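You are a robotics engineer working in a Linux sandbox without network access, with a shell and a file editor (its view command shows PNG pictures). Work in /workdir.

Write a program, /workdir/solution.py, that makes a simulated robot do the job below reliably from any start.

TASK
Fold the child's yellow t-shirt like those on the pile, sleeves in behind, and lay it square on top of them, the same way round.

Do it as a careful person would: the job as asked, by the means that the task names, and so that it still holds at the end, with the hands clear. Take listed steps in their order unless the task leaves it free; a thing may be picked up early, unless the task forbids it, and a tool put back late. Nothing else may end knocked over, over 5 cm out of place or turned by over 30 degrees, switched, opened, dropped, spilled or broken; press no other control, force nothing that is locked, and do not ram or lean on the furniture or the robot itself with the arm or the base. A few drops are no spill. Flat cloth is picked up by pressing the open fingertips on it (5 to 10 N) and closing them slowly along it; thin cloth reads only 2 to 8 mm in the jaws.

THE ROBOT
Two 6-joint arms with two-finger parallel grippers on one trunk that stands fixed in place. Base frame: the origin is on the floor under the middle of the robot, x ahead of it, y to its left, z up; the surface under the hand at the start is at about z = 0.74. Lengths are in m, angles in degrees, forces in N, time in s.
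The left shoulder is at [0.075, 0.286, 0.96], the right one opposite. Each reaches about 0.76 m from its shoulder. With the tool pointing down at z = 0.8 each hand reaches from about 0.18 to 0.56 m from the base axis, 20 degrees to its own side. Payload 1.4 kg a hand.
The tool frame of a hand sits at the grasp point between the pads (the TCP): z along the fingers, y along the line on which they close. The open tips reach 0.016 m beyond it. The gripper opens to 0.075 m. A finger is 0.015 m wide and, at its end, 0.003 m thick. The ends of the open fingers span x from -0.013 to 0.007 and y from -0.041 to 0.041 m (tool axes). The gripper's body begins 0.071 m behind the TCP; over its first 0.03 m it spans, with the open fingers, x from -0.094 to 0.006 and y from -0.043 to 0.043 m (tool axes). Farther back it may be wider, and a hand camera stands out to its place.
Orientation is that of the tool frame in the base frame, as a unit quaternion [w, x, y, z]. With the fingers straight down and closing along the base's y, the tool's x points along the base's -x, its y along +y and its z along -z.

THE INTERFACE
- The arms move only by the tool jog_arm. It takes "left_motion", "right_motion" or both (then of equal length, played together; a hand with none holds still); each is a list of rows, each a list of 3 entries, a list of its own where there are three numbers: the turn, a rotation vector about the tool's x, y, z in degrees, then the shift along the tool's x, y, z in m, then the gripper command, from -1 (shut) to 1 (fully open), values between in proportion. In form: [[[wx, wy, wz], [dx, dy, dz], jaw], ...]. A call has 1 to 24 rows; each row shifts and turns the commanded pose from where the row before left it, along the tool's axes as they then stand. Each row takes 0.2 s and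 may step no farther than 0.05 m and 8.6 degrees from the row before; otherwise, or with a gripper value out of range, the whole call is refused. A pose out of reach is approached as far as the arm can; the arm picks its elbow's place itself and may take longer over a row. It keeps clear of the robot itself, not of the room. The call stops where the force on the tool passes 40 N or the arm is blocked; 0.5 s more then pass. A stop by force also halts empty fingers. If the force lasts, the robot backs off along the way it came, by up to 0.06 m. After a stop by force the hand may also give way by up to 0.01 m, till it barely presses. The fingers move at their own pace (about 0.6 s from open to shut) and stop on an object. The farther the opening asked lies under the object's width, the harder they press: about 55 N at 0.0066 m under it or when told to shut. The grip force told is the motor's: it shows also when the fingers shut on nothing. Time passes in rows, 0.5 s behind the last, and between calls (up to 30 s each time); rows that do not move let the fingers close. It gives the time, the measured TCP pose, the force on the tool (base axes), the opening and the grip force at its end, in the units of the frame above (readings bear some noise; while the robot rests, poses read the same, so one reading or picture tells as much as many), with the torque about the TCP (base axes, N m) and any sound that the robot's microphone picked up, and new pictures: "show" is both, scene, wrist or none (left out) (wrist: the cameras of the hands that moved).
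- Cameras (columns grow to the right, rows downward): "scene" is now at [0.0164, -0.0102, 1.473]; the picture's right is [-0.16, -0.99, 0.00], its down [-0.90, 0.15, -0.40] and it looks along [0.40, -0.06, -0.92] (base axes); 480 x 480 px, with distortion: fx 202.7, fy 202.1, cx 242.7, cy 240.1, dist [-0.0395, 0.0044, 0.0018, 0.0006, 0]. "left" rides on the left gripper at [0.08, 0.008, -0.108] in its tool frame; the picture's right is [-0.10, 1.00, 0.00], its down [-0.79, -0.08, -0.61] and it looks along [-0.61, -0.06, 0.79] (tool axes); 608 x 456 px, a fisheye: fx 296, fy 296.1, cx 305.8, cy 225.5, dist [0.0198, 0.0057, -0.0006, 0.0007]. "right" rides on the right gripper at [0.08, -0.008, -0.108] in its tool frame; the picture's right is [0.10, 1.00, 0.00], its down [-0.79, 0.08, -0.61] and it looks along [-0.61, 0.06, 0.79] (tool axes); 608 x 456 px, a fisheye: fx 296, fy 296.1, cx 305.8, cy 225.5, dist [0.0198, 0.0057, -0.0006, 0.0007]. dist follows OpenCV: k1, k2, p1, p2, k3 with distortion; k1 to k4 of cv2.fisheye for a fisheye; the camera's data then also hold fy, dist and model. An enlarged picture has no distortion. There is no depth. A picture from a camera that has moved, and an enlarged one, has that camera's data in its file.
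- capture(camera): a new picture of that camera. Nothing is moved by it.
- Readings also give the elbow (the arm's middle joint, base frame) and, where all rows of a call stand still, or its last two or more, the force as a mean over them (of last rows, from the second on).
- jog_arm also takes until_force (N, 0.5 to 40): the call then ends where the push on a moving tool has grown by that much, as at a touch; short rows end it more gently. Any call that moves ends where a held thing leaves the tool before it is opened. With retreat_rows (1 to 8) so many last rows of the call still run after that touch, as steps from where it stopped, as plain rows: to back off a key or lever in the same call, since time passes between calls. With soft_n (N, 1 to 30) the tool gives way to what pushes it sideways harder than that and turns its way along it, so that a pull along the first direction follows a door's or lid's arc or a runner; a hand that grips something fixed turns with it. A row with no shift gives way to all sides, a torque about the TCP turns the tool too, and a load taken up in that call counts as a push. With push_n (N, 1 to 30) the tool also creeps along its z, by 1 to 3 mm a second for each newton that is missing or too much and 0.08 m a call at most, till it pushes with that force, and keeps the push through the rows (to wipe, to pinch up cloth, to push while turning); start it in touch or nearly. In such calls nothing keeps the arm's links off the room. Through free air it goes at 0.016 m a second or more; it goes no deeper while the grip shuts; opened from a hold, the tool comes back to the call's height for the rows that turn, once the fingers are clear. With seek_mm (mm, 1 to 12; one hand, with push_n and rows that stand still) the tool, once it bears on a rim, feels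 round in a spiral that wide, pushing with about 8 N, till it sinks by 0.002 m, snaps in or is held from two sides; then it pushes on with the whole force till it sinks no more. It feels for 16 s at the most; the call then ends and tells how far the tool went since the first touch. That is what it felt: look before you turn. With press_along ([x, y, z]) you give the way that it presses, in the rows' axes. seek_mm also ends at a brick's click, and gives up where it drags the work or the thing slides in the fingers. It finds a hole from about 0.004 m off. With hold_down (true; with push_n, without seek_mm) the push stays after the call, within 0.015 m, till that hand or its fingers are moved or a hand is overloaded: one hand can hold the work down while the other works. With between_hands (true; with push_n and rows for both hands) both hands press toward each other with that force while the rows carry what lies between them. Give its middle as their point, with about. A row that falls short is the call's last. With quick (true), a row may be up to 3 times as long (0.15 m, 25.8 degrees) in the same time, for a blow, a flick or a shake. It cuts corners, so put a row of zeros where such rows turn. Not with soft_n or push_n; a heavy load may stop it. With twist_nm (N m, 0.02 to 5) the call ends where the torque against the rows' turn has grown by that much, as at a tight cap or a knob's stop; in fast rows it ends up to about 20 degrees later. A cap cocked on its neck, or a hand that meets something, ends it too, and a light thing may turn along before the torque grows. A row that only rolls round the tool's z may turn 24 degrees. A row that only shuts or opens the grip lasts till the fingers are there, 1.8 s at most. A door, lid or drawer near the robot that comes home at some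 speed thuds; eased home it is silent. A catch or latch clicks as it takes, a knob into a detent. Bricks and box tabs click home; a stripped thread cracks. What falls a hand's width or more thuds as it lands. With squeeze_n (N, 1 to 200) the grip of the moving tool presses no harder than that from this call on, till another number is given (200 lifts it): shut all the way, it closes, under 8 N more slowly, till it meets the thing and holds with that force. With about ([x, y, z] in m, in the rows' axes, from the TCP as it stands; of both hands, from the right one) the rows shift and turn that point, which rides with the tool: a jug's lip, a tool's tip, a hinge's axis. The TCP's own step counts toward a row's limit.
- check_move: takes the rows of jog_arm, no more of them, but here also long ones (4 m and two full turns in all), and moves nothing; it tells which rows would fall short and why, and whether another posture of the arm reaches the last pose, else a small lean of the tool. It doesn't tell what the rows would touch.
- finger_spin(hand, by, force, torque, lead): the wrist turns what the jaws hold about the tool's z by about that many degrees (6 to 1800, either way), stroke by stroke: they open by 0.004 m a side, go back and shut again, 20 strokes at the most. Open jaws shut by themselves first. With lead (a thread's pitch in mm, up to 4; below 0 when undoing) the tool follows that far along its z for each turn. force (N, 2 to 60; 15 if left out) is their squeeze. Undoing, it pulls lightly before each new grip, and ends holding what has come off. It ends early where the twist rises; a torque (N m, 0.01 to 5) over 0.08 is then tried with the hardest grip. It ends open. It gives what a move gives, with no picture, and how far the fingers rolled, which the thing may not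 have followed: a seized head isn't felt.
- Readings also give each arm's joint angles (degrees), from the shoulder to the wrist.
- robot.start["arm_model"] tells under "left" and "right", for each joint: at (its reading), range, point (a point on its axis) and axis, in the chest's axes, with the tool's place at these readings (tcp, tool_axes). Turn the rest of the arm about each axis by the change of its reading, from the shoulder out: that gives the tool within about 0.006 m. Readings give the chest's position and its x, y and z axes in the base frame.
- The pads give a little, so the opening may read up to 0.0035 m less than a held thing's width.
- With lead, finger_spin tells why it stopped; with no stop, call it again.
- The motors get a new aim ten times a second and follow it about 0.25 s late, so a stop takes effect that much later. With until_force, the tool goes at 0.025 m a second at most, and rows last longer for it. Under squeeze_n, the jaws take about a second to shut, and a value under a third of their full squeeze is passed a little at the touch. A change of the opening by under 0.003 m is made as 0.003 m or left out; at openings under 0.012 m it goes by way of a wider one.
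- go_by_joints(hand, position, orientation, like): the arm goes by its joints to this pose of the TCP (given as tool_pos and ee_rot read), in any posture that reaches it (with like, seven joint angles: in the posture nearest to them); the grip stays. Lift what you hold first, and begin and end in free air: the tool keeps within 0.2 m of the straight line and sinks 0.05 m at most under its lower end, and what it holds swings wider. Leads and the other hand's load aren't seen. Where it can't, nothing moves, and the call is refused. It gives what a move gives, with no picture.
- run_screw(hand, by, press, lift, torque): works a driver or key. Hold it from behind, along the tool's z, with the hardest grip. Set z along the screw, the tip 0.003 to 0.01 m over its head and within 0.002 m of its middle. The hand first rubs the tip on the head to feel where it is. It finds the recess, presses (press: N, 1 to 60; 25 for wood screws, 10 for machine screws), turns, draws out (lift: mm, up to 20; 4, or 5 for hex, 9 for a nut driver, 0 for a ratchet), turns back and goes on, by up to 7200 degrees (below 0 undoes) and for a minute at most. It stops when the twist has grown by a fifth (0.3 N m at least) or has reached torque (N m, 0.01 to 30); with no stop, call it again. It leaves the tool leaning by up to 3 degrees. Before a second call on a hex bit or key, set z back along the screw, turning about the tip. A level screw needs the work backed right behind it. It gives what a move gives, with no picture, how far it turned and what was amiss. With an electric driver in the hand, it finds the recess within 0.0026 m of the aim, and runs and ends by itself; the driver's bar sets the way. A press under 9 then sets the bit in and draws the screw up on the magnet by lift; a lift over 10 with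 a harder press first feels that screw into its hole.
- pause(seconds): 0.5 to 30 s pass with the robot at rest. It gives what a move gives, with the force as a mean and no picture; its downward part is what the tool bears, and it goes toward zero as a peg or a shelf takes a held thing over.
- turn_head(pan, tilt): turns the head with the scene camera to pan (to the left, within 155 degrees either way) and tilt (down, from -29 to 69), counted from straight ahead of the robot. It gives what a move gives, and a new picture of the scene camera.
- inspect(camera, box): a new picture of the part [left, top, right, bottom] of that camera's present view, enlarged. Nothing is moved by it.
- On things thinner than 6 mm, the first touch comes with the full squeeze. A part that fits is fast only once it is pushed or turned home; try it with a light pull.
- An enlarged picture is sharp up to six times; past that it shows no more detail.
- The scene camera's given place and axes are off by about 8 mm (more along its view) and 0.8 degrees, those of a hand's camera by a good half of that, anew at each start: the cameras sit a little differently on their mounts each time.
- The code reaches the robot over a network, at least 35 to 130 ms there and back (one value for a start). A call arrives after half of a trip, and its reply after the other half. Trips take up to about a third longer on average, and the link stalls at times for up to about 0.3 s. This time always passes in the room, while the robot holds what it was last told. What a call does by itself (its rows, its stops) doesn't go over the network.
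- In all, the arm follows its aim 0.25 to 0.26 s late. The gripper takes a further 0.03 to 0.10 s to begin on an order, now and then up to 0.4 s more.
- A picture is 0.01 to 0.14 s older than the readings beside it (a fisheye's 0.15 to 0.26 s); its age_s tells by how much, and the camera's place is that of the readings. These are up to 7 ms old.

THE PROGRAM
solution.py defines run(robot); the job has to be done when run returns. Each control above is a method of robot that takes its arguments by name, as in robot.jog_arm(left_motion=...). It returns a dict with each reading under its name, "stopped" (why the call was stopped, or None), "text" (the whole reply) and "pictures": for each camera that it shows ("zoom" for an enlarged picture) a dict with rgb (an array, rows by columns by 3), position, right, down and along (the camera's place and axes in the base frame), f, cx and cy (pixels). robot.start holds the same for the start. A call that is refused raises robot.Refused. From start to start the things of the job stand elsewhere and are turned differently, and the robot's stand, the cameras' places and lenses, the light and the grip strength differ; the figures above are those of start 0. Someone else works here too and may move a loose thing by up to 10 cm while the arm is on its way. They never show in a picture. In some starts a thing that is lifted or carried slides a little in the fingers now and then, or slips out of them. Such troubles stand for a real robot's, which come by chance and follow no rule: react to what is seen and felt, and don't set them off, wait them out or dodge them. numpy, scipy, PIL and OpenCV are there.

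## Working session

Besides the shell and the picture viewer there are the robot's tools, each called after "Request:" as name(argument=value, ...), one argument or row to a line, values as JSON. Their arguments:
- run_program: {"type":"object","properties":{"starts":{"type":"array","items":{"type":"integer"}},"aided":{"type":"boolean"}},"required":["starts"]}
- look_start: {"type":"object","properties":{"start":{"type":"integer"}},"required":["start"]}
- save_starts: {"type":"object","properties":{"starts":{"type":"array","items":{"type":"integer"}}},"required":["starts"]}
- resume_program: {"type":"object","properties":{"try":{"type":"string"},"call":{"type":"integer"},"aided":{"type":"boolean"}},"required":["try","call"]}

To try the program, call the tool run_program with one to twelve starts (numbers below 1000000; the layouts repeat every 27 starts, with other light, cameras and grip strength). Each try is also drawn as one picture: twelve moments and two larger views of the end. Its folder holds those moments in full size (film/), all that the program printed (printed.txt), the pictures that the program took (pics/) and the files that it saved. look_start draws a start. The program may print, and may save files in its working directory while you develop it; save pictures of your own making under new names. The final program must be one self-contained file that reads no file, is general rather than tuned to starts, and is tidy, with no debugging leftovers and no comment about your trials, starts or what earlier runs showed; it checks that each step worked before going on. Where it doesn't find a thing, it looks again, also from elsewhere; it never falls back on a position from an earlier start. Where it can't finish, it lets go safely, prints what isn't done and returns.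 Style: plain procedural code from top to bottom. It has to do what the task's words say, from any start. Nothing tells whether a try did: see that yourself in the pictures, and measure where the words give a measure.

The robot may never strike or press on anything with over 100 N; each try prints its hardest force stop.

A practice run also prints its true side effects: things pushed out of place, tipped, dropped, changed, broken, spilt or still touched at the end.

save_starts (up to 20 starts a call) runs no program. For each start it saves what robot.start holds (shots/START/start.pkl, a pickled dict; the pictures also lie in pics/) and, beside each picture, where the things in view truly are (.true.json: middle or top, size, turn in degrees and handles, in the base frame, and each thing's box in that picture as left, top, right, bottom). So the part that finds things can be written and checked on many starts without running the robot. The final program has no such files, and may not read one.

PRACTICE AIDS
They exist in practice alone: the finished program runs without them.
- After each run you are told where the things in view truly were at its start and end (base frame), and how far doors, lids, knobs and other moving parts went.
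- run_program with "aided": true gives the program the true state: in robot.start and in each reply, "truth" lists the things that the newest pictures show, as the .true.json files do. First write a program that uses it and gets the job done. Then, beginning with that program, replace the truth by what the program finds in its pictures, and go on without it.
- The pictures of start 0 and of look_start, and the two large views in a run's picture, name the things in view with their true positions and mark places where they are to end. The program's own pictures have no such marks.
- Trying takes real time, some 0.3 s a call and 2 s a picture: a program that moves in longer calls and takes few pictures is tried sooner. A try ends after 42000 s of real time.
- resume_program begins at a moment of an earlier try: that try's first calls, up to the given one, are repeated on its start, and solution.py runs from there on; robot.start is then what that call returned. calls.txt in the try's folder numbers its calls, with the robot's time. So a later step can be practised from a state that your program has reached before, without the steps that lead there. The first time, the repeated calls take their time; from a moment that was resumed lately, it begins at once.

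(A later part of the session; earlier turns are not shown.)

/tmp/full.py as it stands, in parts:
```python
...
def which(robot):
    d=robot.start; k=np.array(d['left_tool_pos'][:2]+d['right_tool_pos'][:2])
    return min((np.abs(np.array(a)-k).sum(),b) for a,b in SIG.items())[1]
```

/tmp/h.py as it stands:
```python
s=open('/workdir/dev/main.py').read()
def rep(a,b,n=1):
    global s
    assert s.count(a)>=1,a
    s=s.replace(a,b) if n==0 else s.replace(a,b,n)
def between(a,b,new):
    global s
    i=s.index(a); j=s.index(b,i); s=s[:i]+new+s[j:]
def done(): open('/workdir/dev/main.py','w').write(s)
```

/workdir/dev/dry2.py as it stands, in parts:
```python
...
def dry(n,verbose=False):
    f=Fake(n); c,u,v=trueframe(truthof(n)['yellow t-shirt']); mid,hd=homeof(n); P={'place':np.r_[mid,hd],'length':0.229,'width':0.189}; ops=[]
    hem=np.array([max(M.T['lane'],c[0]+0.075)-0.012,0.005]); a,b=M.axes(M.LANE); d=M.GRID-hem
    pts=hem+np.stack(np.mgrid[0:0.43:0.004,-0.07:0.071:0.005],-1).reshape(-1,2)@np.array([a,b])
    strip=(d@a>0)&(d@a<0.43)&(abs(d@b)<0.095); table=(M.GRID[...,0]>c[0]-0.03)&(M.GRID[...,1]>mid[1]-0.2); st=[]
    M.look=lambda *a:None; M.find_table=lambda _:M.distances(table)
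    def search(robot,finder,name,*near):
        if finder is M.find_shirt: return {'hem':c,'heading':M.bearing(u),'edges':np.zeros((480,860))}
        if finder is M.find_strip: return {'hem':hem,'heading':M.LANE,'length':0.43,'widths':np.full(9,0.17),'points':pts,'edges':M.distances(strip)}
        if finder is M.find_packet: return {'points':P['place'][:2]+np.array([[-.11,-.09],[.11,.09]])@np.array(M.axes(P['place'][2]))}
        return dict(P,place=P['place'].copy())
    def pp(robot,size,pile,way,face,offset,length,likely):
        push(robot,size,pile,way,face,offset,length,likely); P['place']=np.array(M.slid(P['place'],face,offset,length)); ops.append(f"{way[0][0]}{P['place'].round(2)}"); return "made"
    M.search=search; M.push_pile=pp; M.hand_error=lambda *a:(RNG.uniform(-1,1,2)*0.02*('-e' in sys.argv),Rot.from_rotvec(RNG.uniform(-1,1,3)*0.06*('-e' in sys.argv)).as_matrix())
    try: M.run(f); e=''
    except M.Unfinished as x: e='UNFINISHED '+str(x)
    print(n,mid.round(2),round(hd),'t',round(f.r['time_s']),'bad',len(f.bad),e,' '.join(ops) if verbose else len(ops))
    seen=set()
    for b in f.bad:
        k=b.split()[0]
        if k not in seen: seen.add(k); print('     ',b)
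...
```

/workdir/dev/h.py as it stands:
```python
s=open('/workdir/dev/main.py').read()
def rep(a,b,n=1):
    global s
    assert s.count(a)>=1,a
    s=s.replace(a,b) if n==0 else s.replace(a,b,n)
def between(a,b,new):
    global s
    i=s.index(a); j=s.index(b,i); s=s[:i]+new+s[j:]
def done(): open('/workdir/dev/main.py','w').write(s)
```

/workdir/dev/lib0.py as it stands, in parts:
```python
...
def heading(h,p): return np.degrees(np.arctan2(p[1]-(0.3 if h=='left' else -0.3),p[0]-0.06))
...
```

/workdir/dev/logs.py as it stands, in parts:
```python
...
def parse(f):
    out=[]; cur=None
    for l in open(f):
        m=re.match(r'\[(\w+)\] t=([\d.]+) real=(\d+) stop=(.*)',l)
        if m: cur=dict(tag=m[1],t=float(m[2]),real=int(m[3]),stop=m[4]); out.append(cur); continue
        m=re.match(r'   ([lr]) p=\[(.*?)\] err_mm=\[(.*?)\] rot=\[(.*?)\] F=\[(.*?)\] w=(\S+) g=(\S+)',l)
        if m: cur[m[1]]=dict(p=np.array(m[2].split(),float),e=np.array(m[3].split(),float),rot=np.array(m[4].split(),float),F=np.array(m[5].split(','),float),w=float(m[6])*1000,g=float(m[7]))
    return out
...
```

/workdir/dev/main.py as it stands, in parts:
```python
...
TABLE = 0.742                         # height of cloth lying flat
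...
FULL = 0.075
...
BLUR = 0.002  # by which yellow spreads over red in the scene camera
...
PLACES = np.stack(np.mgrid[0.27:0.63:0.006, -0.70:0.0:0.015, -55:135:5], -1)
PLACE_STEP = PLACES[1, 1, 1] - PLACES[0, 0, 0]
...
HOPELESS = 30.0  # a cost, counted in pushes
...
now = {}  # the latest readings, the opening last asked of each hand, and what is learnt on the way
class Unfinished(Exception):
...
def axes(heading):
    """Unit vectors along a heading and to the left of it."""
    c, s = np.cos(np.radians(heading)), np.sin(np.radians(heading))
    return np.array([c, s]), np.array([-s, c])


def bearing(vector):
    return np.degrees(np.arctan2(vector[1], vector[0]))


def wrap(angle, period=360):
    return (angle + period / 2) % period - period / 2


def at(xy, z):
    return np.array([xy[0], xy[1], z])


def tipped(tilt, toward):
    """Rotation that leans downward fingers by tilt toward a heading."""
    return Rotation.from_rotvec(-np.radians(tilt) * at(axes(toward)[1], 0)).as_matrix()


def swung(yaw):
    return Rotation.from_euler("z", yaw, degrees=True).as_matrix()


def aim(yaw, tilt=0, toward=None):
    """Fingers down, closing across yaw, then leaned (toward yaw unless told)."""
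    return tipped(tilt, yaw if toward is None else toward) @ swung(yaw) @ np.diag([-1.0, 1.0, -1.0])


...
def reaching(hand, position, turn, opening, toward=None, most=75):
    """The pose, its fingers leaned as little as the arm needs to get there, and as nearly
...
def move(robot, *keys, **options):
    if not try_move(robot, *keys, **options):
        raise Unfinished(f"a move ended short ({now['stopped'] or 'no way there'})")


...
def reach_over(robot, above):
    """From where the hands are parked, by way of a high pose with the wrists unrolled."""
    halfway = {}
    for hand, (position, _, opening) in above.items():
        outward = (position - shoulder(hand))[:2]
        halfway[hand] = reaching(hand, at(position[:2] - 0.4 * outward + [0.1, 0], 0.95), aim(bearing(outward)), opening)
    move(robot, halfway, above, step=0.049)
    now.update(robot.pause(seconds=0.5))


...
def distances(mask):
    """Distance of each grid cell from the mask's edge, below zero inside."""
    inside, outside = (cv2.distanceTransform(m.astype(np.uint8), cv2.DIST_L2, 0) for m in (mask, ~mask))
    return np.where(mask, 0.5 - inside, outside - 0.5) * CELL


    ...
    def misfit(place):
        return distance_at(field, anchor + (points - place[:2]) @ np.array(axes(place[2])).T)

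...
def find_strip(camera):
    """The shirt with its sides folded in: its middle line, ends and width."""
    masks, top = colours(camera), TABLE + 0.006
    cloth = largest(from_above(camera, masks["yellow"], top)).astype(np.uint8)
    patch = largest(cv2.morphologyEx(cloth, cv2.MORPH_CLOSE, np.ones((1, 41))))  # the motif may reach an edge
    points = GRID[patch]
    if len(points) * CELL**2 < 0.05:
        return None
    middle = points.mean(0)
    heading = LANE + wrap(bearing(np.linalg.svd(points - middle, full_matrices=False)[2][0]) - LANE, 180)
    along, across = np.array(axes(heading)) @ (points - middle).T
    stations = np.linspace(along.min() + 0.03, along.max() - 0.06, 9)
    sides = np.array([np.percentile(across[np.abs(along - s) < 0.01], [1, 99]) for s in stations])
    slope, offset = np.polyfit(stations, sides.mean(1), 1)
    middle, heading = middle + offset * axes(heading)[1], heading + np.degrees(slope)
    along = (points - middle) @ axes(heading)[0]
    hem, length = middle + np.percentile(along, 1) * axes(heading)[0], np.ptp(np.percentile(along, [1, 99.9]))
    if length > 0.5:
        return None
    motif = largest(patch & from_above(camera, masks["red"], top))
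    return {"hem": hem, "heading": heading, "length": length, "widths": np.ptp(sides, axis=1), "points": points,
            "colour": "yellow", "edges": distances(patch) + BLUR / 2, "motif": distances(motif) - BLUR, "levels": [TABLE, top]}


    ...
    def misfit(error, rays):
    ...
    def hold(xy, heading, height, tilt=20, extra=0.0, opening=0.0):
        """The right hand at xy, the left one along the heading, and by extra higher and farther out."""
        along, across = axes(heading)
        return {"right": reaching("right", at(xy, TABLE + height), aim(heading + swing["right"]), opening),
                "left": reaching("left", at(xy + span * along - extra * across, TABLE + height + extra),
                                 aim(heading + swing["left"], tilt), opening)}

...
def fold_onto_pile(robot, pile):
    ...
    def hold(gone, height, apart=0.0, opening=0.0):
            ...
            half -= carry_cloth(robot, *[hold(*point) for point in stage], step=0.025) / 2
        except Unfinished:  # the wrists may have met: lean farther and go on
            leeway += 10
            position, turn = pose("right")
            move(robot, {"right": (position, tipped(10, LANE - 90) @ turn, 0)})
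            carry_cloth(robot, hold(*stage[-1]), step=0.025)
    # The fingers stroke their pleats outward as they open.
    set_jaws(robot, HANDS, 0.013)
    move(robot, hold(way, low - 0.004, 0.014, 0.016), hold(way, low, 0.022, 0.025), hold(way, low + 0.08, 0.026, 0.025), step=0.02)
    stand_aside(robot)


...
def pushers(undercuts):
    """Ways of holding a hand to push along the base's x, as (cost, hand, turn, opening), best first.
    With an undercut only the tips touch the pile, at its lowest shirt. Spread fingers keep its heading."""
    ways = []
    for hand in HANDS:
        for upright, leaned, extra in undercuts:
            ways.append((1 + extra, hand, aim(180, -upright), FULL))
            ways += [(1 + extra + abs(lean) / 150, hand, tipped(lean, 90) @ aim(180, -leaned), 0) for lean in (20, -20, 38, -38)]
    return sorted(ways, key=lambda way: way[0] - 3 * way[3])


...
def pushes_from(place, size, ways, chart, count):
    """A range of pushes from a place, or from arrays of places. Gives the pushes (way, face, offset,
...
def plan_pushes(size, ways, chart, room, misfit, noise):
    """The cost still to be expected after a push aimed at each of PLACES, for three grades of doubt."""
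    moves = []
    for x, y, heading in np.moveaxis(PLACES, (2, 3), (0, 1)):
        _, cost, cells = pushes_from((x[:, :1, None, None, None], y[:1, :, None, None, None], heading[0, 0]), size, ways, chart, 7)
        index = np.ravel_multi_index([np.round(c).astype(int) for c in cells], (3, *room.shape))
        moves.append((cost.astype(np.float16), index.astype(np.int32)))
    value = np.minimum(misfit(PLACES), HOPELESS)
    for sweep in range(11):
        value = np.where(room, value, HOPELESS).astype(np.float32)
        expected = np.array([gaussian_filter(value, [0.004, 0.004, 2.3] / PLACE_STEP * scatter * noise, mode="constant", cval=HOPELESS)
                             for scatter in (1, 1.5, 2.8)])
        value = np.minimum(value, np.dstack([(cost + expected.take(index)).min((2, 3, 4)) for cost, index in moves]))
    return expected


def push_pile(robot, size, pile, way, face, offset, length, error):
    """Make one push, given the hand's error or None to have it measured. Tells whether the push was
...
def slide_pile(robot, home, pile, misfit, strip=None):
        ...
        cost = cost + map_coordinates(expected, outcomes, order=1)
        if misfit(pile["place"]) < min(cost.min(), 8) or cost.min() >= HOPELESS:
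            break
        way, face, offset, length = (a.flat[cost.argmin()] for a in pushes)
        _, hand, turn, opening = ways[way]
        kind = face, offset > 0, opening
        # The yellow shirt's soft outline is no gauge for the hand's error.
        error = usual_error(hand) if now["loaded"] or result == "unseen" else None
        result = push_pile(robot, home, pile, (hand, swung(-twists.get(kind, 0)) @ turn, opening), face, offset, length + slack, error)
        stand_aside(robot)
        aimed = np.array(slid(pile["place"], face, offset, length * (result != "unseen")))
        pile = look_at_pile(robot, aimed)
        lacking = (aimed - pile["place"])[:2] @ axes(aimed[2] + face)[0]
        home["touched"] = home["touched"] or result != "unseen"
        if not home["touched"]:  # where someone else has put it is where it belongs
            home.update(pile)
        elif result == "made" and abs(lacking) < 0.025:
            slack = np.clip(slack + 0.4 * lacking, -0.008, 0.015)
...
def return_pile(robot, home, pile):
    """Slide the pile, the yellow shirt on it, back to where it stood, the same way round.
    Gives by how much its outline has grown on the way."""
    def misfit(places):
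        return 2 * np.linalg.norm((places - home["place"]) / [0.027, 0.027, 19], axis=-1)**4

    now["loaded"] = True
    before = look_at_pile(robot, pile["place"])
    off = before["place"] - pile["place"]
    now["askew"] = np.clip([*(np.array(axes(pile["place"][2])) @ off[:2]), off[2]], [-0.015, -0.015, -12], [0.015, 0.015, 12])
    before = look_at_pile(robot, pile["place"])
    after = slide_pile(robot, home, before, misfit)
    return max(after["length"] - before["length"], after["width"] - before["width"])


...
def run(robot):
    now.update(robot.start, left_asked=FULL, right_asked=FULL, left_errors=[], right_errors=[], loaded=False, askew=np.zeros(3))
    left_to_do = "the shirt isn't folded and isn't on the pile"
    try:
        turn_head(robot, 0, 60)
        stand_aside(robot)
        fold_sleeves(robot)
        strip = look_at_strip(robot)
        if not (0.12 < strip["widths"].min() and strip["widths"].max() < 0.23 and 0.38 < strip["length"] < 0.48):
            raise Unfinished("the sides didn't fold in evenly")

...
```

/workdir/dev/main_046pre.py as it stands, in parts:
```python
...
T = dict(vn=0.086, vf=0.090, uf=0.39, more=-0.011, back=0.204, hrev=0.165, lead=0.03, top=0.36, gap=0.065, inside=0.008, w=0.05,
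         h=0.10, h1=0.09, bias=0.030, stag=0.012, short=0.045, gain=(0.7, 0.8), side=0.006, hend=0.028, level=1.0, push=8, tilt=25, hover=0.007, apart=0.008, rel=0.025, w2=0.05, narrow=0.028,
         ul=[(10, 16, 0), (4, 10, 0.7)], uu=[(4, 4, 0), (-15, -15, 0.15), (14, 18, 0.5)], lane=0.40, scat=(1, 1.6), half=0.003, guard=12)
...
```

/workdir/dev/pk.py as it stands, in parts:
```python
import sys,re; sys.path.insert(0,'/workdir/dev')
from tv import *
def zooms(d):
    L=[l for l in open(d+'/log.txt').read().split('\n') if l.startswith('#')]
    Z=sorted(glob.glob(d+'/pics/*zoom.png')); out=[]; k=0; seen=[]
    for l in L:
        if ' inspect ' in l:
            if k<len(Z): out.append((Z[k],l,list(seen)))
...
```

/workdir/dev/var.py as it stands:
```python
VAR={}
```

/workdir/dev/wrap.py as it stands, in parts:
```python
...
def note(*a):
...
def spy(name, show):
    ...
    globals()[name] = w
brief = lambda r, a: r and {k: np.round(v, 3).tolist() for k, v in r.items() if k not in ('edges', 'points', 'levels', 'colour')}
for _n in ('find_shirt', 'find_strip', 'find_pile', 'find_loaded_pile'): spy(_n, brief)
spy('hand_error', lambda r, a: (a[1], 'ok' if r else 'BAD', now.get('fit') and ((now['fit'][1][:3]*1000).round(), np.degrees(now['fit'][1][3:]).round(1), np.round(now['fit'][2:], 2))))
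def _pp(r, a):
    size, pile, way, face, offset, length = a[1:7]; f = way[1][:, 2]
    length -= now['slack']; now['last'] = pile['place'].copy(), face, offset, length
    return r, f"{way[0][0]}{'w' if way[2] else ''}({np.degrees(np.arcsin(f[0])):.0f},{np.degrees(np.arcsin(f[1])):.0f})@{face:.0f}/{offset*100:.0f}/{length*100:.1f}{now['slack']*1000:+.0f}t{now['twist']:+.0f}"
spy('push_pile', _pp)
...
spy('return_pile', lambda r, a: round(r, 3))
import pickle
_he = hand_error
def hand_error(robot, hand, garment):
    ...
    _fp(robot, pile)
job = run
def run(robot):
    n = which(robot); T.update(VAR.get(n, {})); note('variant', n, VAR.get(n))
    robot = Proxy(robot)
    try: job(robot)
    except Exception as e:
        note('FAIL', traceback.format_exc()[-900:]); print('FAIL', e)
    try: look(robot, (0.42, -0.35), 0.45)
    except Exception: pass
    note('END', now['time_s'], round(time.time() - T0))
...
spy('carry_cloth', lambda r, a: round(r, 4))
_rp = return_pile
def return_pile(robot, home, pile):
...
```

```bash
cd /workdir; python3 - <<'E'
exec(open('/workdir/dev/h.py').read())
rep('''        halfway[hand] = reaching(hand, at(position[:2] - 0.4 * outward + [0.1, 0], 0.95), aim(bearing(outward)), opening)
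''','''        xy = position[:2] - 0.4 * outward + [0.1, 0]
        halfway[hand] = reaching(hand, at(xy, 0.95), aim(bearing(outward)), opening)
''')
rep('''"edges": distances(patch) + BLUR / 2, "motif": distances(motif) - BLUR, "levels": [TABLE, top]}''',
'''"edges": distances(patch) + BLUR / 2, "levels": [TABLE, top],
            "motif": distances(motif) - BLUR}''')
rep('''    move(robot, hold(way, low - 0.004, 0.014, 0.016), hold(way, low, 0.022, 0.025), hold(way, low + 0.08, 0.026, 0.025), step=0.02)
''','''    move(robot, hold(way, low - 0.004, 0.014, 0.016), hold(way, low, 0.022, 0.025),
         hold(way, low + 0.08, 0.026, 0.025), step=0.02)
''')
rep('''            ways += [(1 + extra + abs(lean) / 150, hand, tipped(lean, 90) @ aim(180, -leaned), 0) for lean in (20, -20, 38, -38)]
''','''            for lean in (20, -20, 38, -38):
                ways.append((1 + extra + abs(lean) / 150, hand, tipped(lean, 90) @ aim(180, -leaned), 0))
''')
rep('''        _, cost, cells = pushes_from((x[:, :1, None, None, None], y[:1, :, None, None, None], heading[0, 0]), size, ways, chart, 7)
''','''        places = x[:, :1, None, None, None], y[:1, :, None, None, None], heading[0, 0]
        _, cost, cells = pushes_from(places, size, ways, chart, 7)
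''')
rep('''    value = np.minimum(misfit(PLACES), HOPELESS)
    for sweep in range(11):
''','''    value, scatter = np.minimum(misfit(PLACES), HOPELESS), [0.004, 0.004, 2.3] / PLACE_STEP * noise
    for _ in range(11):
''')
rep('''        expected = np.array([gaussian_filter(value, [0.004, 0.004, 2.3] / PLACE_STEP * scatter * noise, mode="constant", cval=HOPELESS)
                             for scatter in (1, 1.5, 2.8)])
''','''        expected = np.array([gaussian_filter(value, scatter * doubt, mode="constant", cval=HOPELESS)
                             for doubt in (1, 1.5, 2.8)])
''')
rep('''        result = push_pile(robot, home, pile, (hand, swung(-twists.get(kind, 0)) @ turn, opening), face, offset, length + slack, error)
''','''        turn = swung(-twists.get(kind, 0)) @ turn
        result = push_pile(robot, home, pile, (hand, turn, opening), face, offset, length + slack, error)
''')
rep('''    now["askew"] = np.clip([*(np.array(axes(pile["place"][2])) @ off[:2]), off[2]], [-0.015, -0.015, -12], [0.015, 0.015, 12])
''','''    most = np.array([0.015, 0.015, 12])
    now["askew"] = np.clip([*(np.array(axes(pile["place"][2])) @ off[:2]), off[2]], -most, most)
''')
rep('''    now.update(robot.start, left_asked=FULL, right_asked=FULL, left_errors=[], right_errors=[], loaded=False, askew=np.zeros(3))
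''','''    now.update(robot.start, left_asked=FULL, right_asked=FULL, left_errors=[], right_errors=[])
    now.update(loaded=False, askew=np.zeros(3))
''')
done()
w=open('/workdir/dev/wrap.py').read()
w=w.replace("if k not in ('edges', 'points', 'levels', 'colour')","if k not in ('edges', 'points', 'levels', 'colour', 'motif')")
i=w.index("spy('hand_error'"); j=w.index("def _pp")
w=w[:i]+"spy('hand_error', lambda r, a: (a[1], 'ok' if r else 'BAD', r and ((r[0]*1000).round(), np.degrees(Rotation.from_matrix(r[1]).as_rotvec()).round(1))))\n"+w[j:]
w=w.replace("length -= now['slack']; now['last']","now['last']").replace("{now['slack']*1000:+.0f}t{now['twist']:+.0f}","")
i=w.index("import pickle\n_he"); j=w.index("job = run")
w=w[:i]+w[j:]
w=w.replace("    n = which(robot); T.update(VAR.get(n, {})); note('variant', n, VAR.get(n))\n","")
w=w[:w.index("_rp = return_pile")]
open('/workdir/dev/wrap.py','w').write(w)
d=open('/workdir/dev/dry2.py').read().replace("M.T['lane']","0.40"); open('/workdir/dev/dry2.py','w').write(d)
E
awk 'length>120{print FILENAME": "FNR": "$0}' dev/main.py; tail -25 dev/wrap.py; time python3 dev/dry2.py 0 4 18 23 -e -v
python3 - <<'E'
import ast,sys
src=open('/workdir/dev/main.py').read(); t=ast.parse(src)
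names=[n.id for n in ast.walk(t) if isinstance(n,ast.Name) and isinstance(n.ctx,ast.Load)]
for n in t.body:
    if isinstance(n,ast.FunctionDef) and n.name not in names: print('unused fn',n.name)
    if isinstance(n,ast.Assign):
        for a in n.targets:
            if isinstance(a,ast.Name) and a.id not in names: print('unused',a.id)
import builtins
glob={n.name for n in t.body if isinstance(n,(ast.FunctionDef,ast.ClassDef))}|{a.id for n in t.body if isinstance(n,ast.Assign) for a in n.targets}|{'cv2','np','gaussian_filter','map_coordinates','least_squares','Rotation'}|set(dir(builtins))
for f in t.body:
    if isinstance(f,ast.FunctionDef):
        st={n.id for n in ast.walk(f) if isinstance(n,ast.Name) and isinstance(n.ctx,ast.Store)}|{a.arg for n in ast.walk(f) if isinstance(n,ast.arguments) for a in n.args+n.kwonlyargs+[x for x in(n.vararg,n.kwarg) if x]}|{n.name for n in ast.walk(f) if isinstance(n,(ast.FunctionDef,ast.ExceptHandler)) and n is not f}
        ld={n.id for n in ast.walk(f) if isinstance(n,ast.Name) and isinstance(n.ctx,ast.Load)}
        if st-ld-{'_',None}: print(f.name,'unused',st-ld-{'_',None})
        if ld-st-glob: print(f.name,'undefined',ld-st-glob)
E
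```

```text
for _n in ('find_shirt', 'find_strip', 'find_pile', 'find_loaded_pile'): spy(_n, brief)
spy('hand_error', lambda r, a: (a[1], 'ok' if r else 'BAD', r and ((r[0]*1000).round(), np.degrees(Rotation.from_matrix(r[1]).as_rotvec()).round(1))))
def _pp(r, a):
    size, pile, way, face, offset, length = a[1:7]; f = way[1][:, 2]
    now['last'] = pile['place'].copy(), face, offset, length
    return r, f"{way[0][0]}{'w' if way[2] else ''}({np.degrees(np.arcsin(f[0])):.0f},{np.degrees(np.arcsin(f[1])):.0f})@{face:.0f}/{offset*100:.0f}/{length*100:.1f}"
spy('push_pile', _pp)
def _lp(r, a):
    if 'last' not in now: return r['place']
    p, face, off, L = now.pop('last'); want = slid(p, face, off, L); e = r['place'] - want
    return r['place'], 'err n,t,deg', (np.array(axes(want[2] + face)) @ e[:2] * 1000).round(), round(e[2], 1)
spy('look_at_pile', _lp)
spy('packet_offset', lambda r, a: round(r, 3))
spy('return_pile', lambda r, a: round(r, 3))
job = run
def run(robot):
    robot = Proxy(robot)
    try: job(robot)
    except Exception as e:
        note('FAIL', traceback.format_exc()[-900:]); print('FAIL', e)
    try: look(robot, (0.42, -0.35), 0.45)
    except Exception: pass
    note('END', now['time_s'], round(time.time() - T0))
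spy('trailing', lambda r, a: round(r, 4))
spy('carry_cloth', lambda r, a: round(r, 4))
Done: the shirt is folded and lies square on the pile.
0 [ 0.41 -0.52] 10 t 245 bad 0  r[  0.43  -0.4  -27.  ] r[ 0.37 -0.26 67.19] r[ 0.38 -0.18 84.07] r[ 0.36 -0.26 79.85] r[ 0.4  -0.2  55.19] r[  0.43  -0.36 -25.54] r[ 0.4  -0.52 -1.61]
Done: the shirt is folded and lies square on the pile.
4 [ 0.42 -0.44] -15 t 222 bad 0  r[ 0.35 -0.3  61.2 ] r[ 0.38 -0.19 84.44] r[ 0.36 -0.27 80.21] r[ 0.4  -0.21 53.16] r[  0.44  -0.39 -21.99] r[  0.43  -0.44 -14.83]
Done: the shirt is folded and lies square on the pile.
18 [ 0.53 -0.52] -20 t 286 bad 0  r[ 0.52 -0.41 31.75] r[ 0.48 -0.28  2.06] r[ 0.37 -0.18 85.83] r[ 0.37 -0.23 83.23] r[ 0.4  -0.17 56.18] r[ 0.45 -0.24 24.45] r[ 0.5  -0.34 24.45] r[ 0.53 -0.48  3.33] r[  0.52  -0.52 -19.05]
Done: the shirt is folded and lies square on the pile.
23 [ 0.37 -0.26] 10 t 275 bad 0  r[ 0.39 -0.33 31.35] r[ 0.35 -0.29 59.26] r[ 0.37 -0.2  86.2 ] r[ 0.39 -0.16 70.  ] r[ 0.33 -0.1  29.19] r[ 0.36 -0.23 -0.5 ] r[ 0.37 -0.26  9.47]
unused fn run
real	1m1.862s
user	0m58.693s
sys	0m2.681s
```

```bash
cd /workdir; cp dev/main.py dev/main_046.py; cat dev/main.py dev/wrap.py > solution.py; python3 -c "import solution"
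```

```text
(no output)
```

Request:
run_program(
  starts=[648,650,652,654,655,656,657,660,663,665,666,671],
)

```text
start 648: the program ran to its end; ended at 397 s after 190 calls; force stops 0; side effects: none; picture: runs/046_start648/film.png
truly, at the start (base frame, m): yellow t-shirt middle [0.4, -0.06, 0.742], its own corners (two of the hem, then the upper outer ends) [[0.169, 0.107, 0.742], [0.168, -0.226, 0.742], [0.515, -0.312, 0.743], [0.515, 0.192, 0.743]], the middle of its top edge [0.603, -0.06, 0.742], 100% lying open
truly, at the end (base frame, m): yellow t-shirt middle [0.412, -0.525, 0.793], its own corners (two of the hem, then the upper outer ends) [[0.542, -0.463, 0.785], [0.544, -0.568, 0.789], [0.45, -0.479, 0.79], [0.44, -0.589, 0.798]], the middle of its top edge [0.499, -0.545, 0.8], 29% lying open; folded teal t-shirt middle [0.413, -0.534, 0.771], turned -88.0 degrees; folded white t-shirt middle [0.414, -0.526, 0.75], turned -87.0 degrees
Done: the shirt is folded and lies square on the pile.

start 650: the program ran to its end; ended at 378 s after 183 calls; force stops 0; side effects: none; picture: runs/046_start650/film.png
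truly, at the start (base frame, m): yellow t-shirt middle [0.499, -0.017, 0.742], its own corners (two of the hem, then the upper outer ends) [[0.278, 0.162, 0.742], [0.258, -0.17, 0.742], [0.599, -0.276, 0.743], [0.628, 0.228, 0.743]], the middle of its top edge [0.702, -0.029, 0.742], 100% lying open; folded teal t-shirt middle [0.431, -0.464, 0.771], turned -61.0 degrees; folded white t-shirt middle [0.438, -0.46, 0.75], turned -64.0 degrees
truly, at the end (base frame, m): yellow t-shirt middle [0.399, -0.469, 0.796], its own corners (two of the hem, then the upper outer ends) [[0.441, -0.381, 0.794], [0.491, -0.407, 0.788], [0.403, -0.381, 0.797], [0.448, -0.518, 0.802]], the middle of its top edge [0.499, -0.423, 0.795], 25% lying open; folded teal t-shirt middle [0.418, -0.468, 0.771], turned -54.0 degrees; folded white t-shirt middle [0.419, -0.463, 0.75], turned -55.0 degrees
Done: the shirt is folded and lies square on the pile.

start 652: the program ran to its end; ended at 431 s after 211 calls; force stops 0; side effects: none; picture: runs/046_start652/film.png
truly, at the start (base frame, m): yellow t-shirt middle [0.421, -0.012, 0.742], its own corners (two of the hem, then the upper outer ends) [[0.193, 0.16, 0.742], [0.186, -0.173, 0.742], [0.53, -0.267, 0.743], [0.541, 0.238, 0.743]], the middle of its top edge [0.624, -0.017, 0.742], 100% lying open; folded teal t-shirt middle [0.422, -0.437, 0.771], turned -105.0 degrees
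truly, at the end (base frame, m): yellow t-shirt middle [0.407, -0.425, 0.795], its own corners (two of the hem, then the upper outer ends) [[0.513, -0.425, 0.79], [0.518, -0.469, 0.791], [0.453, -0.382, 0.79], [0.411, -0.495, 0.793]], the middle of its top edge [0.504, -0.459, 0.794], 25% lying open; folded teal t-shirt middle [0.409, -0.432, 0.771], turned -106.0 degrees; folded white t-shirt middle [0.413, -0.433, 0.75], turned -107.0 degrees
Done: the shirt is folded and lies square on the pile.

start 654: the program ran to its end; ended at 374 s after 175 calls; force stops 0; side effects: none; picture: runs/046_start654/film.png
truly, at the start (base frame, m): yellow t-shirt middle [0.461, -0.007, 0.742], its own corners (two of the hem, then the upper outer ends) [[0.226, 0.154, 0.742], [0.234, -0.179, 0.742], [0.582, -0.256, 0.743], [0.57, 0.248, 0.743]], the middle of its top edge [0.664, -0.002, 0.742], 100% lying open; folded teal t-shirt middle [0.361, -0.461, 0.771], turned -101.0 degrees
truly, at the end (base frame, m): yellow t-shirt middle [0.341, -0.435, 0.794], its own corners (two of the hem, then the upper outer ends) [[0.467, -0.414, 0.789], [0.432, -0.502, 0.787], [0.413, -0.404, 0.791], [0.341, -0.503, 0.796]], the middle of its top edge [0.44, -0.48, 0.787], 27% lying open; folded teal t-shirt middle [0.346, -0.448, 0.771], turned -108.0 degrees; folded white t-shirt middle [0.35, -0.447, 0.75], turned -110.0 degrees
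Done: the shirt is folded and lies square on the pile.

start 655: the program ran to its end; ended at 365 s after 175 calls; force stops 0; side effects: none; picture: runs/046_start655/film.png
truly, at the start (base frame, m): yellow t-shirt middle [0.466, -0.05, 0.742], its own corners (two of the hem, then the upper outer ends) [[0.236, 0.118, 0.742], [0.233, -0.214, 0.742], [0.579, -0.303, 0.743], [0.583, 0.201, 0.743]], the middle of its top edge [0.669, -0.052, 0.742], 100% lying open; folded teal t-shirt middle [0.389, -0.471, 0.771], turned -88.0 degrees; folded white t-shirt middle [0.399, -0.467, 0.75], turned -91.0 degrees
truly, at the end (base frame, m): yellow t-shirt middle [0.404, -0.464, 0.795], its own corners (two of the hem, then the upper outer ends) [[0.511, -0.385, 0.791], [0.54, -0.503, 0.764], [0.433, -0.393, 0.798], [0.409, -0.535, 0.801]], the middle of its top edge [0.495, -0.484, 0.791], 27% lying open; folded teal t-shirt middle [0.403, -0.478, 0.771], turned -88.0 degrees; folded white t-shirt middle [0.408, -0.471, 0.75], turned -90.0 degrees
Done: the shirt is folded and lies square on the pile.

start 656: the program ran to its end; ended at 357 s after 171 calls; force stops 0; side effects: none; picture: runs/046_start656/film.png
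truly, at the start (base frame, m): yellow t-shirt middle [0.451, 0.04, 0.742], its own corners (two of the hem, then the upper outer ends) [[0.21, 0.192, 0.742], [0.231, -0.14, 0.742], [0.581, -0.204, 0.743], [0.55, 0.299, 0.743]], the middle of its top edge [0.654, 0.053, 0.742], 100% lying open; folded teal t-shirt middle [0.35, -0.418, 0.771], turned -79.0 degrees; folded white t-shirt middle [0.361, -0.406, 0.75], turned -82.0 degrees
truly, at the end (base frame, m): yellow t-shirt middle [0.356, -0.406, 0.795], its own corners (two of the hem, then the upper outer ends) [[0.475, -0.366, 0.795], [0.461, -0.435, 0.792], [0.382, -0.349, 0.79], [0.364, -0.464, 0.796]], the middle of its top edge [0.458, -0.388, 0.795], 26% lying open; folded teal t-shirt middle [0.355, -0.411, 0.771], turned -86.0 degrees; folded white t-shirt middle [0.365, -0.4, 0.75], turned -83.0 degrees
Done: the shirt is folded and lies square on the pile.

start 657: the program ran to its end; ended at 342 s after 160 calls; force stops 0; side effects: none; picture: runs/046_start657/film.png
truly, at the start (base frame, m): yellow t-shirt middle [0.429, 0.023, 0.742], its own corners (two of the hem, then the upper outer ends) [[0.193, 0.184, 0.742], [0.202, -0.149, 0.742], [0.55, -0.226, 0.743], [0.537, 0.279, 0.743]], the middle of its top edge [0.632, 0.029, 0.742], 100% lying open; folded teal t-shirt middle [0.392, -0.407, 0.771], turned -94.0 degrees; folded white t-shirt middle [0.402, -0.408, 0.75], turned -97.0 degrees
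truly, at the end (base frame, m): yellow t-shirt middle [0.372, -0.389, 0.797], its own corners (two of the hem, then the upper outer ends) [[0.48, -0.343, 0.791], [0.489, -0.397, 0.781], [0.417, -0.337, 0.791], [0.381, -0.456, 0.797]], the middle of its top edge [0.466, -0.403, 0.796], 25% lying open; folded teal t-shirt middle [0.366, -0.399, 0.771], turned -95.0 degrees; folded white t-shirt middle [0.373, -0.4, 0.75], turned -97.0 degrees
Done: the shirt is folded and lies square on the pile.

start 660: the program ran to its end; ended at 389 s after 189 calls; force stops 0; side effects: none; picture: runs/046_start660/film.png
truly, at the start (base frame, m): yellow t-shirt middle [0.419, -0.058, 0.742], its own corners (two of the hem, then the upper outer ends) [[0.202, 0.127, 0.742], [0.175, -0.204, 0.742], [0.513, -0.318, 0.743], [0.554, 0.185, 0.743]], the middle of its top edge [0.621, -0.074, 0.742], 100% lying open; folded teal t-shirt middle [0.321, -0.515, 0.771], turned -104.0 degrees; folded white t-shirt middle [0.331, -0.515, 0.75], turned -106.0 degrees
truly, at the end (base frame, m): yellow t-shirt middle [0.31, -0.5, 0.796], its own corners (two of the hem, then the upper outer ends) [[0.418, -0.509, 0.796], [0.415, -0.556, 0.79], [0.371, -0.451, 0.8], [0.31, -0.563, 0.797]], the middle of its top edge [0.404, -0.535, 0.796], 25% lying open; folded teal t-shirt middle [0.316, -0.508, 0.771], turned -110.0 degrees; folded white t-shirt middle [0.32, -0.507, 0.75], turned -110.0 degrees
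Done: the shirt is folded and lies square on the pile.

start 663: the program ran to its end; ended at 420 s after 191 calls; force stops 0; side effects: none; picture: runs/046_start663/film.png
truly, at the start (base frame, m): yellow t-shirt middle [0.489, -0.133, 0.742], its own corners (two of the hem, then the upper outer ends) [[0.259, 0.035, 0.742], [0.256, -0.298, 0.742], [0.602, -0.386, 0.743], [0.606, 0.118, 0.743]], the middle of its top edge [0.692, -0.134, 0.742], 100% lying open; folded teal t-shirt middle [0.378, -0.508, 0.771], turned -97.0 degrees; folded white t-shirt middle [0.388, -0.512, 0.75], turned -100.0 degrees
truly, at the end (base frame, m): yellow t-shirt middle [0.359, -0.5, 0.796], its own corners (two of the hem, then the upper outer ends) [[0.471, -0.477, 0.787], [0.47, -0.52, 0.789], [0.403, -0.452, 0.791], [0.371, -0.561, 0.803]], the middle of its top edge [0.459, -0.51, 0.796], 24% lying open; folded teal t-shirt middle [0.356, -0.499, 0.771], turned -94.0 degrees; folded white t-shirt middle [0.366, -0.502, 0.75], turned -96.0 degrees
Done: the shirt is folded and lies square on the pile.

start 665: the program ran to its end; ended at 348 s after 165 calls; force stops 0; side effects: none; picture: runs/046_start665/film.png
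truly, at the start (base frame, m): yellow t-shirt middle [0.509, -0.107, 0.742], its own corners (two of the hem, then the upper outer ends) [[0.292, 0.078, 0.742], [0.265, -0.254, 0.742], [0.603, -0.367, 0.743], [0.644, 0.136, 0.743]], the middle of its top edge [0.711, -0.123, 0.742], 100% lying open
truly, at the end (base frame, m): yellow t-shirt middle [0.506, -0.502, 0.794], its own corners (two of the hem, then the upper outer ends) [[0.627, -0.455, 0.795], [0.63, -0.504, 0.791], [0.542, -0.44, 0.791], [0.521, -0.563, 0.807]], the middle of its top edge [0.604, -0.493, 0.793], 26% lying open; folded teal t-shirt middle [0.508, -0.509, 0.771], turned -85.0 degrees
Done: the shirt is folded and lies square on the pile.

start 666: the program ran to its end; ended at 379 s after 177 calls; force stops 0; side effects: none; picture: runs/046_start666/film.png
truly, at the start (base frame, m): yellow t-shirt middle [0.512, -0.112, 0.742], its own corners (two of the hem, then the upper outer ends) [[0.287, 0.063, 0.742], [0.275, -0.27, 0.742], [0.617, -0.369, 0.743], [0.636, 0.136, 0.743]], the middle of its top edge [0.715, -0.12, 0.742], 100% lying open; folded teal t-shirt middle [0.532, -0.52, 0.771], turned -110.0 degrees; folded white t-shirt middle [0.541, -0.518, 0.75], turned -112.0 degrees
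truly, at the end (base frame, m): yellow t-shirt middle [0.516, -0.494, 0.794], its own corners (two of the hem, then the upper outer ends) [[0.635, -0.516, 0.786], [0.606, -0.546, 0.791], [0.562, -0.463, 0.791], [0.519, -0.556, 0.801]], the middle of its top edge [0.624, -0.501, 0.793], 27% lying open; folded teal t-shirt middle [0.511, -0.504, 0.771], turned -102.0 degrees
Done: the shirt is folded and lies square on the pile.

start 671: the program ran to its end; ended at 445 s after 225 calls; force stops 0; side effects: none; picture: runs/046_start671/film.png
truly, at the start (base frame, m): yellow t-shirt middle [0.484, 0.096, 0.742], its own corners (two of the hem, then the upper outer ends) [[0.259, 0.27, 0.742], [0.247, -0.062, 0.742], [0.59, -0.16, 0.743], [0.608, 0.344, 0.743]], the middle of its top edge [0.687, 0.089, 0.742], 100% lying open; folded teal t-shirt middle [0.366, -0.262, 0.771], turned -80.0 degrees; folded white t-shirt middle [0.377, -0.251, 0.75], turned -83.0 degrees
truly, at the end (base frame, m): yellow t-shirt middle [0.337, -0.259, 0.793], its own corners (two of the hem, then the upper outer ends) [[0.456, -0.202, 0.797], [0.44, -0.317, 0.789], [0.39, -0.2, 0.795], [0.357, -0.307, 0.803]], the middle of its top edge [0.442, -0.23, 0.79], 28% lying open; folded teal t-shirt middle [0.345, -0.27, 0.771], turned -86.0 degrees; folded white t-shirt middle [0.341, -0.267, 0.75], turned -82.0 degrees
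Done: the shirt is folded and lies square on the pile.
```

```bash
cd /workdir; cat dev/ovend.py; echo ----; cat dev/ov.py; python3 dev/ovend.py 046; cp /tmp/a.png /tmp/end.png; python3 dev/ov.py 046; grep -H "packet_offset\|return_pile 0\|> return_pile\|BAD" runs/046*/log.txt | cut -c1-120
```

```text
import sys; sys.path.insert(0,'/workdir/dev')
from ov import *
ims=[]
for n in map(int,sys.argv[1:]):
    for d in runs(n):
        z=[a for a in zooms(d) if 'return_pile' in a[1] or 'look_at_pile' in a[1]]
        if not z: continue
        c=loadpic(z[-1][0]); p=M.find_loaded_pile(c)
        if p is None: continue
        L=[l for l in open(d+'/log.txt') if '> look_at_pile' in l][-1].replace('np.float64','').replace('array','')
        place=np.array([float(x) for x in re.findall(r'-?\d+\.?\d*',L)[:3]])
        im,U,V=view(c,place,0.795); print(d[-3:],stats(im,U,V)); box(im); cv2.putText(im,d.split('start')[1],(3,14),0,0.5,(0,255,255),1); ims.append(im)
tile(ims)
----
import sys,re; sys.path.insert(0,'/workdir/dev')
from pk import *
import main as M
def view(c,place,z,half=(0.17,0.15),res=0.001):
    a,b=M.axes(place[2]); U,V=np.meshgrid(np.arange(half[0],-half[0],-res),np.arange(half[1],-half[1],-res),indexing='ij')
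    P=np.asarray(place[:2])+U[...,None]*a+V[...,None]*b
    uv=project(c,np.dstack([P,np.full(U.shape,z)])).astype(np.float32)
    return cv2.remap(c['rgb'],uv[...,0],uv[...,1],cv2.INTER_LINEAR),U,V
def box(im,half=(0.17,0.15),res=0.001):
    for L,W,col in((0.1145,0.0945,(0,255,255)),(0.1395,0.1195,(255,255,255))):
        p=lambda u,v:(int((half[1]-v)/res),int((half[0]-u)/res))
        m=np.zeros(im.shape[:2],np.uint8); cv2.rectangle(m,p(L,W),p(-L,-W),1,1); m[::2,::2]=0; im[m>0]=col
def stats(im,U,V):
    try: return stats0(im,U,V)
    except Exception: return 'n/a'
def stats0(im,U,V):
    m=M.colours({'rgb':im}); y=M.largest(m['yellow']); u,v=U[y],V[y]
    band=lambda u0:np.percentile(v[abs(u-u0)<0.008],[99.5,0.5])*1000
    ub=lambda v0:u[abs(v-v0)<0.008].min()*1000
    ap=M.largest(M.largest(y,hull=True)&m['red'])
    return f"u {u.min()*1000:.0f}..{u.max()*1000:.0f} v {v.max()*1000:.0f}..{v.min()*1000:.0f} L {np.ptp(u)*1000:.0f} W {np.ptp(v)*1000:.0f} fold l/r {ub(0.06):.0f} {ub(-0.06):.0f} sides@fold {band(-0.08).round()} @sh {band(0.06).round()} apple v {V[ap].mean()*1000:.0f}"
def tile(ims,cols=6):
    rows=[np.hstack(ims[i:i+cols]) for i in range(0,len(ims),cols)]; W=rows[0].shape[1]
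    save('/tmp/a.png',np.vstack([np.pad(r,((0,0),(0,W-r.shape[1]),(0,0))) for r in rows]))
if __name__=='__main__':
  ims=[]
  for n in map(int,sys.argv[1:]):
    for d in runs(n):
        z=zooms(d); k=[i for i,(f,l,seen) in enumerate(z) if 'packet_offset' in l or ('search<fold_onto_pile' in l)]
        if not k: continue
        k=k[0]; before=[a for a in z[:k] if 'look_at_pile' in a[1]][-1]; pile=M.find_pile(loadpic(before[0])); strip=M.find_strip(loadpic([a for a in z[:k] if 'look_at_strip' in a[1]][-1][0]))
        im,U,V=view(loadpic(z[k][0]),pile['place'],0.795); a,b=M.axes(pile['place'][2]); s=strip['hem']-pile['place'][:2]
        print(d[-3:],f"strip hd {strip['heading']-pile['place'][2]:+.0f} hem u {s@a*1000:.0f} v {s@b*1000:+.0f} |",stats(im,U,V))
        box(im); cv2.putText(im,d.split('start')[1],(3,14),0,0.5,(0,255,255),1); ims.append(im)
  tile(ims)
648 u -102..127 v 120..-97 L 229 W 217 fold l/r -92 -102 sides@fold [ 96. -78.] @sh [115. -90.] apple v 6
650 u -116..106 v 116..-83 L 222 W 199 fold l/r -116 -56 sides@fold [ 96. -79.] @sh [114. -82.] apple v -16
652 u -118..122 v 108..-91 L 240 W 199 fold l/r -118 -40 sides@fold [ 80. -89.] @sh [106. -82.] apple v -18
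654 u -115..105 v 114..-98 L 220 W 212 fold l/r -115 -113 sides@fold [ 98. -73.] @sh [111. -97.] apple v 6
655 u -98..130 v 128..-92 L 228 W 220 fold l/r -96 -38 sides@fold [90. 33.] @sh [121. -91.] apple v -18
656 u -99..124 v 102..-105 L 223 W 207 fold l/r -99 -99 sides@fold [ 89. -82.] @sh [100. -97.] apple v -1
657 u -104..116 v 112..-82 L 220 W 194 fold l/r -104 -36 sides@fold [85. 40.] @sh [111. -81.] apple v -6
660 u -120..112 v 100..-88 L 232 W 188 fold l/r -120 -100 sides@fold [ 81. -88.] @sh [ 98. -79.] apple v -18
663 u -115..109 v 90..-90 L 224 W 180 fold l/r -115 -38 sides@fold [ 81. -89.] @sh [ 88. -88.] apple v -22
665 u -104..119 v 111..-95 L 223 W 206 fold l/r -104 -98 sides@fold [ 91. -90.] @sh [106. -94.] apple v -8
666 u -101..123 v 109..-95 L 224 W 204 fold l/r -30 -98 sides@fold [108. -71.] @sh [105. -90.] apple v 28
671 u -116..116 v 109..-110 L 232 W 219 fold l/r -115 -115 sides@fold [100. -80.] @sh [ 106. -108.] apple v 11
648 strip hd +4 hem u 190 v +5 | u -108..130 v 115..-99 L 238 W 214 fold l/r -94 -108 sides@fold [ 93. -81.] @sh [113. -95.] apple v 5
650 strip hd +4 hem u 162 v +7 | u -115..113 v 109..-81 L 228 W 190 fold l/r -115 -104 sides@fold [ 86. -77.] @sh [107. -80.] apple v -16
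652 strip hd -3 hem u 181 v -9 | u -113..117 v 108..-92 L 230 W 200 fold l/r -113 -69 sides@fold [ 82. -92.] @sh [105. -82.] apple v -16
654 strip hd +1 hem u 196 v +7 | u -116..111 v 116..-98 L 227 W 214 fold l/r -106 -116 sides@fold [ 95. -75.] @sh [112. -97.] apple v 3
655 strip hd +2 hem u 166 v +8 | u -102..134 v 120..-89 L 236 W 209 fold l/r -102 -95 sides@fold [ 97. -75.] @sh [111. -88.] apple v -7
656 strip hd -1 hem u 185 v +3 | u -105..122 v 103..-104 L 227 W 207 fold l/r -98 -104 sides@fold [ 88. -78.] @sh [101. -97.] apple v 1
657 strip hd -1 hem u 176 v -12 | u -106..122 v 113..-81 L 228 W 194 fold l/r -106 -58 sides@fold [81. 36.] @sh [108. -81.] apple v -11
660 strip hd +4 hem u 165 v +8 | u -115..113 v 96..-85 L 228 W 181 fold l/r -115 -72 sides@fold [ 80. -83.] @sh [ 94. -80.] apple v -14
663 strip hd -7 hem u 178 v -13 | u -113..113 v 88..-86 L 226 W 174 fold l/r -113 -59 sides@fold [ 74. -85.] @sh [ 85. -85.] apple v -22
665 strip hd -0 hem u 193 v -7 | u -108..118 v 102..-94 L 226 W 196 fold l/r -104 -108 sides@fold [ 91. -87.] @sh [ 98. -93.] apple v -5
666 strip hd -6 hem u 177 v -13 | u -105..120 v 108..-92 L 225 W 200 fold l/r -50 -105 sides@fold [100. -81.] @sh [107. -87.] apple v 21
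671 strip hd +0 hem u 184 v -9 | u -116..118 v 110..-109 L 234 W 219 fold l/r -107 -116 sides@fold [103. -81.] @sh [ 109. -108.] apple v 7
runs/046_start648/log.txt:#111 inspect look<search<packet_offset t=None real=2453
runs/046_start648/log.txt:   > packet_offset 0.019
runs/046_start648/log.txt:   > return_pile 0.003
runs/046_start650/log.txt:#109 inspect look<search<packet_offset t=None real=2413
runs/046_start650/log.txt:   > packet_offset 0.012
runs/046_start650/log.txt:   > return_pile 0.007
runs/046_start652/log.txt:#134 inspect look<search<packet_offset t=None real=2513
runs/046_start652/log.txt:   > packet_offset 0.009
runs/046_start652/log.txt:   > return_pile 0.013
runs/046_start654/log.txt:#110 inspect look<search<packet_offset t=None real=2572
runs/046_start654/log.txt:   > packet_offset 0.019
runs/046_start654/log.txt:   > return_pile 0.003
runs/046_start655/log.txt:#109 inspect look<search<packet_offset t=None real=2293
runs/046_start655/log.txt:   > packet_offset 0.021
runs/046_start655/log.txt:   > return_pile 0.009
runs/046_start656/log.txt:#116 inspect look<search<packet_offset t=None real=2475
runs/046_start656/log.txt:   > packet_offset 0.011
runs/046_start656/log.txt:   > return_pile 0.012
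runs/046_start657/log.txt:#96 inspect look<search<packet_offset t=None real=2525
runs/046_start657/log.txt:   > packet_offset 0.016
runs/046_start657/log.txt:   > return_pile 0.003
runs/046_start660/log.txt:#124 inspect look<search<packet_offset t=None real=2570
runs/046_start660/log.txt:   > packet_offset 0.01
runs/046_start660/log.txt:   > return_pile 0.004
runs/046_start663/log.txt:#102 inspect look<search<packet_offset t=None real=3658
runs/046_start663/log.txt:   > packet_offset 0.009
runs/046_start663/log.txt:   > return_pile 0.009
runs/046_start665/log.txt:#109 inspect look<search<packet_offset t=None real=2535
runs/046_start665/log.txt:   > packet_offset 0.008
runs/046_start665/log.txt:   > return_pile 0.01
runs/046_start666/log.txt:#110 inspect look<search<packet_offset t=None real=2351
runs/046_start666/log.txt:   > packet_offset 0.014
runs/046_start666/log.txt:   > return_pile 0.021
runs/046_start671/log.txt:#141 inspect look<search<packet_offset t=None real=2583
runs/046_start671/log.txt:   > packet_offset 0.013
runs/046_start671/log.txt:   > return_pile 0.002
```

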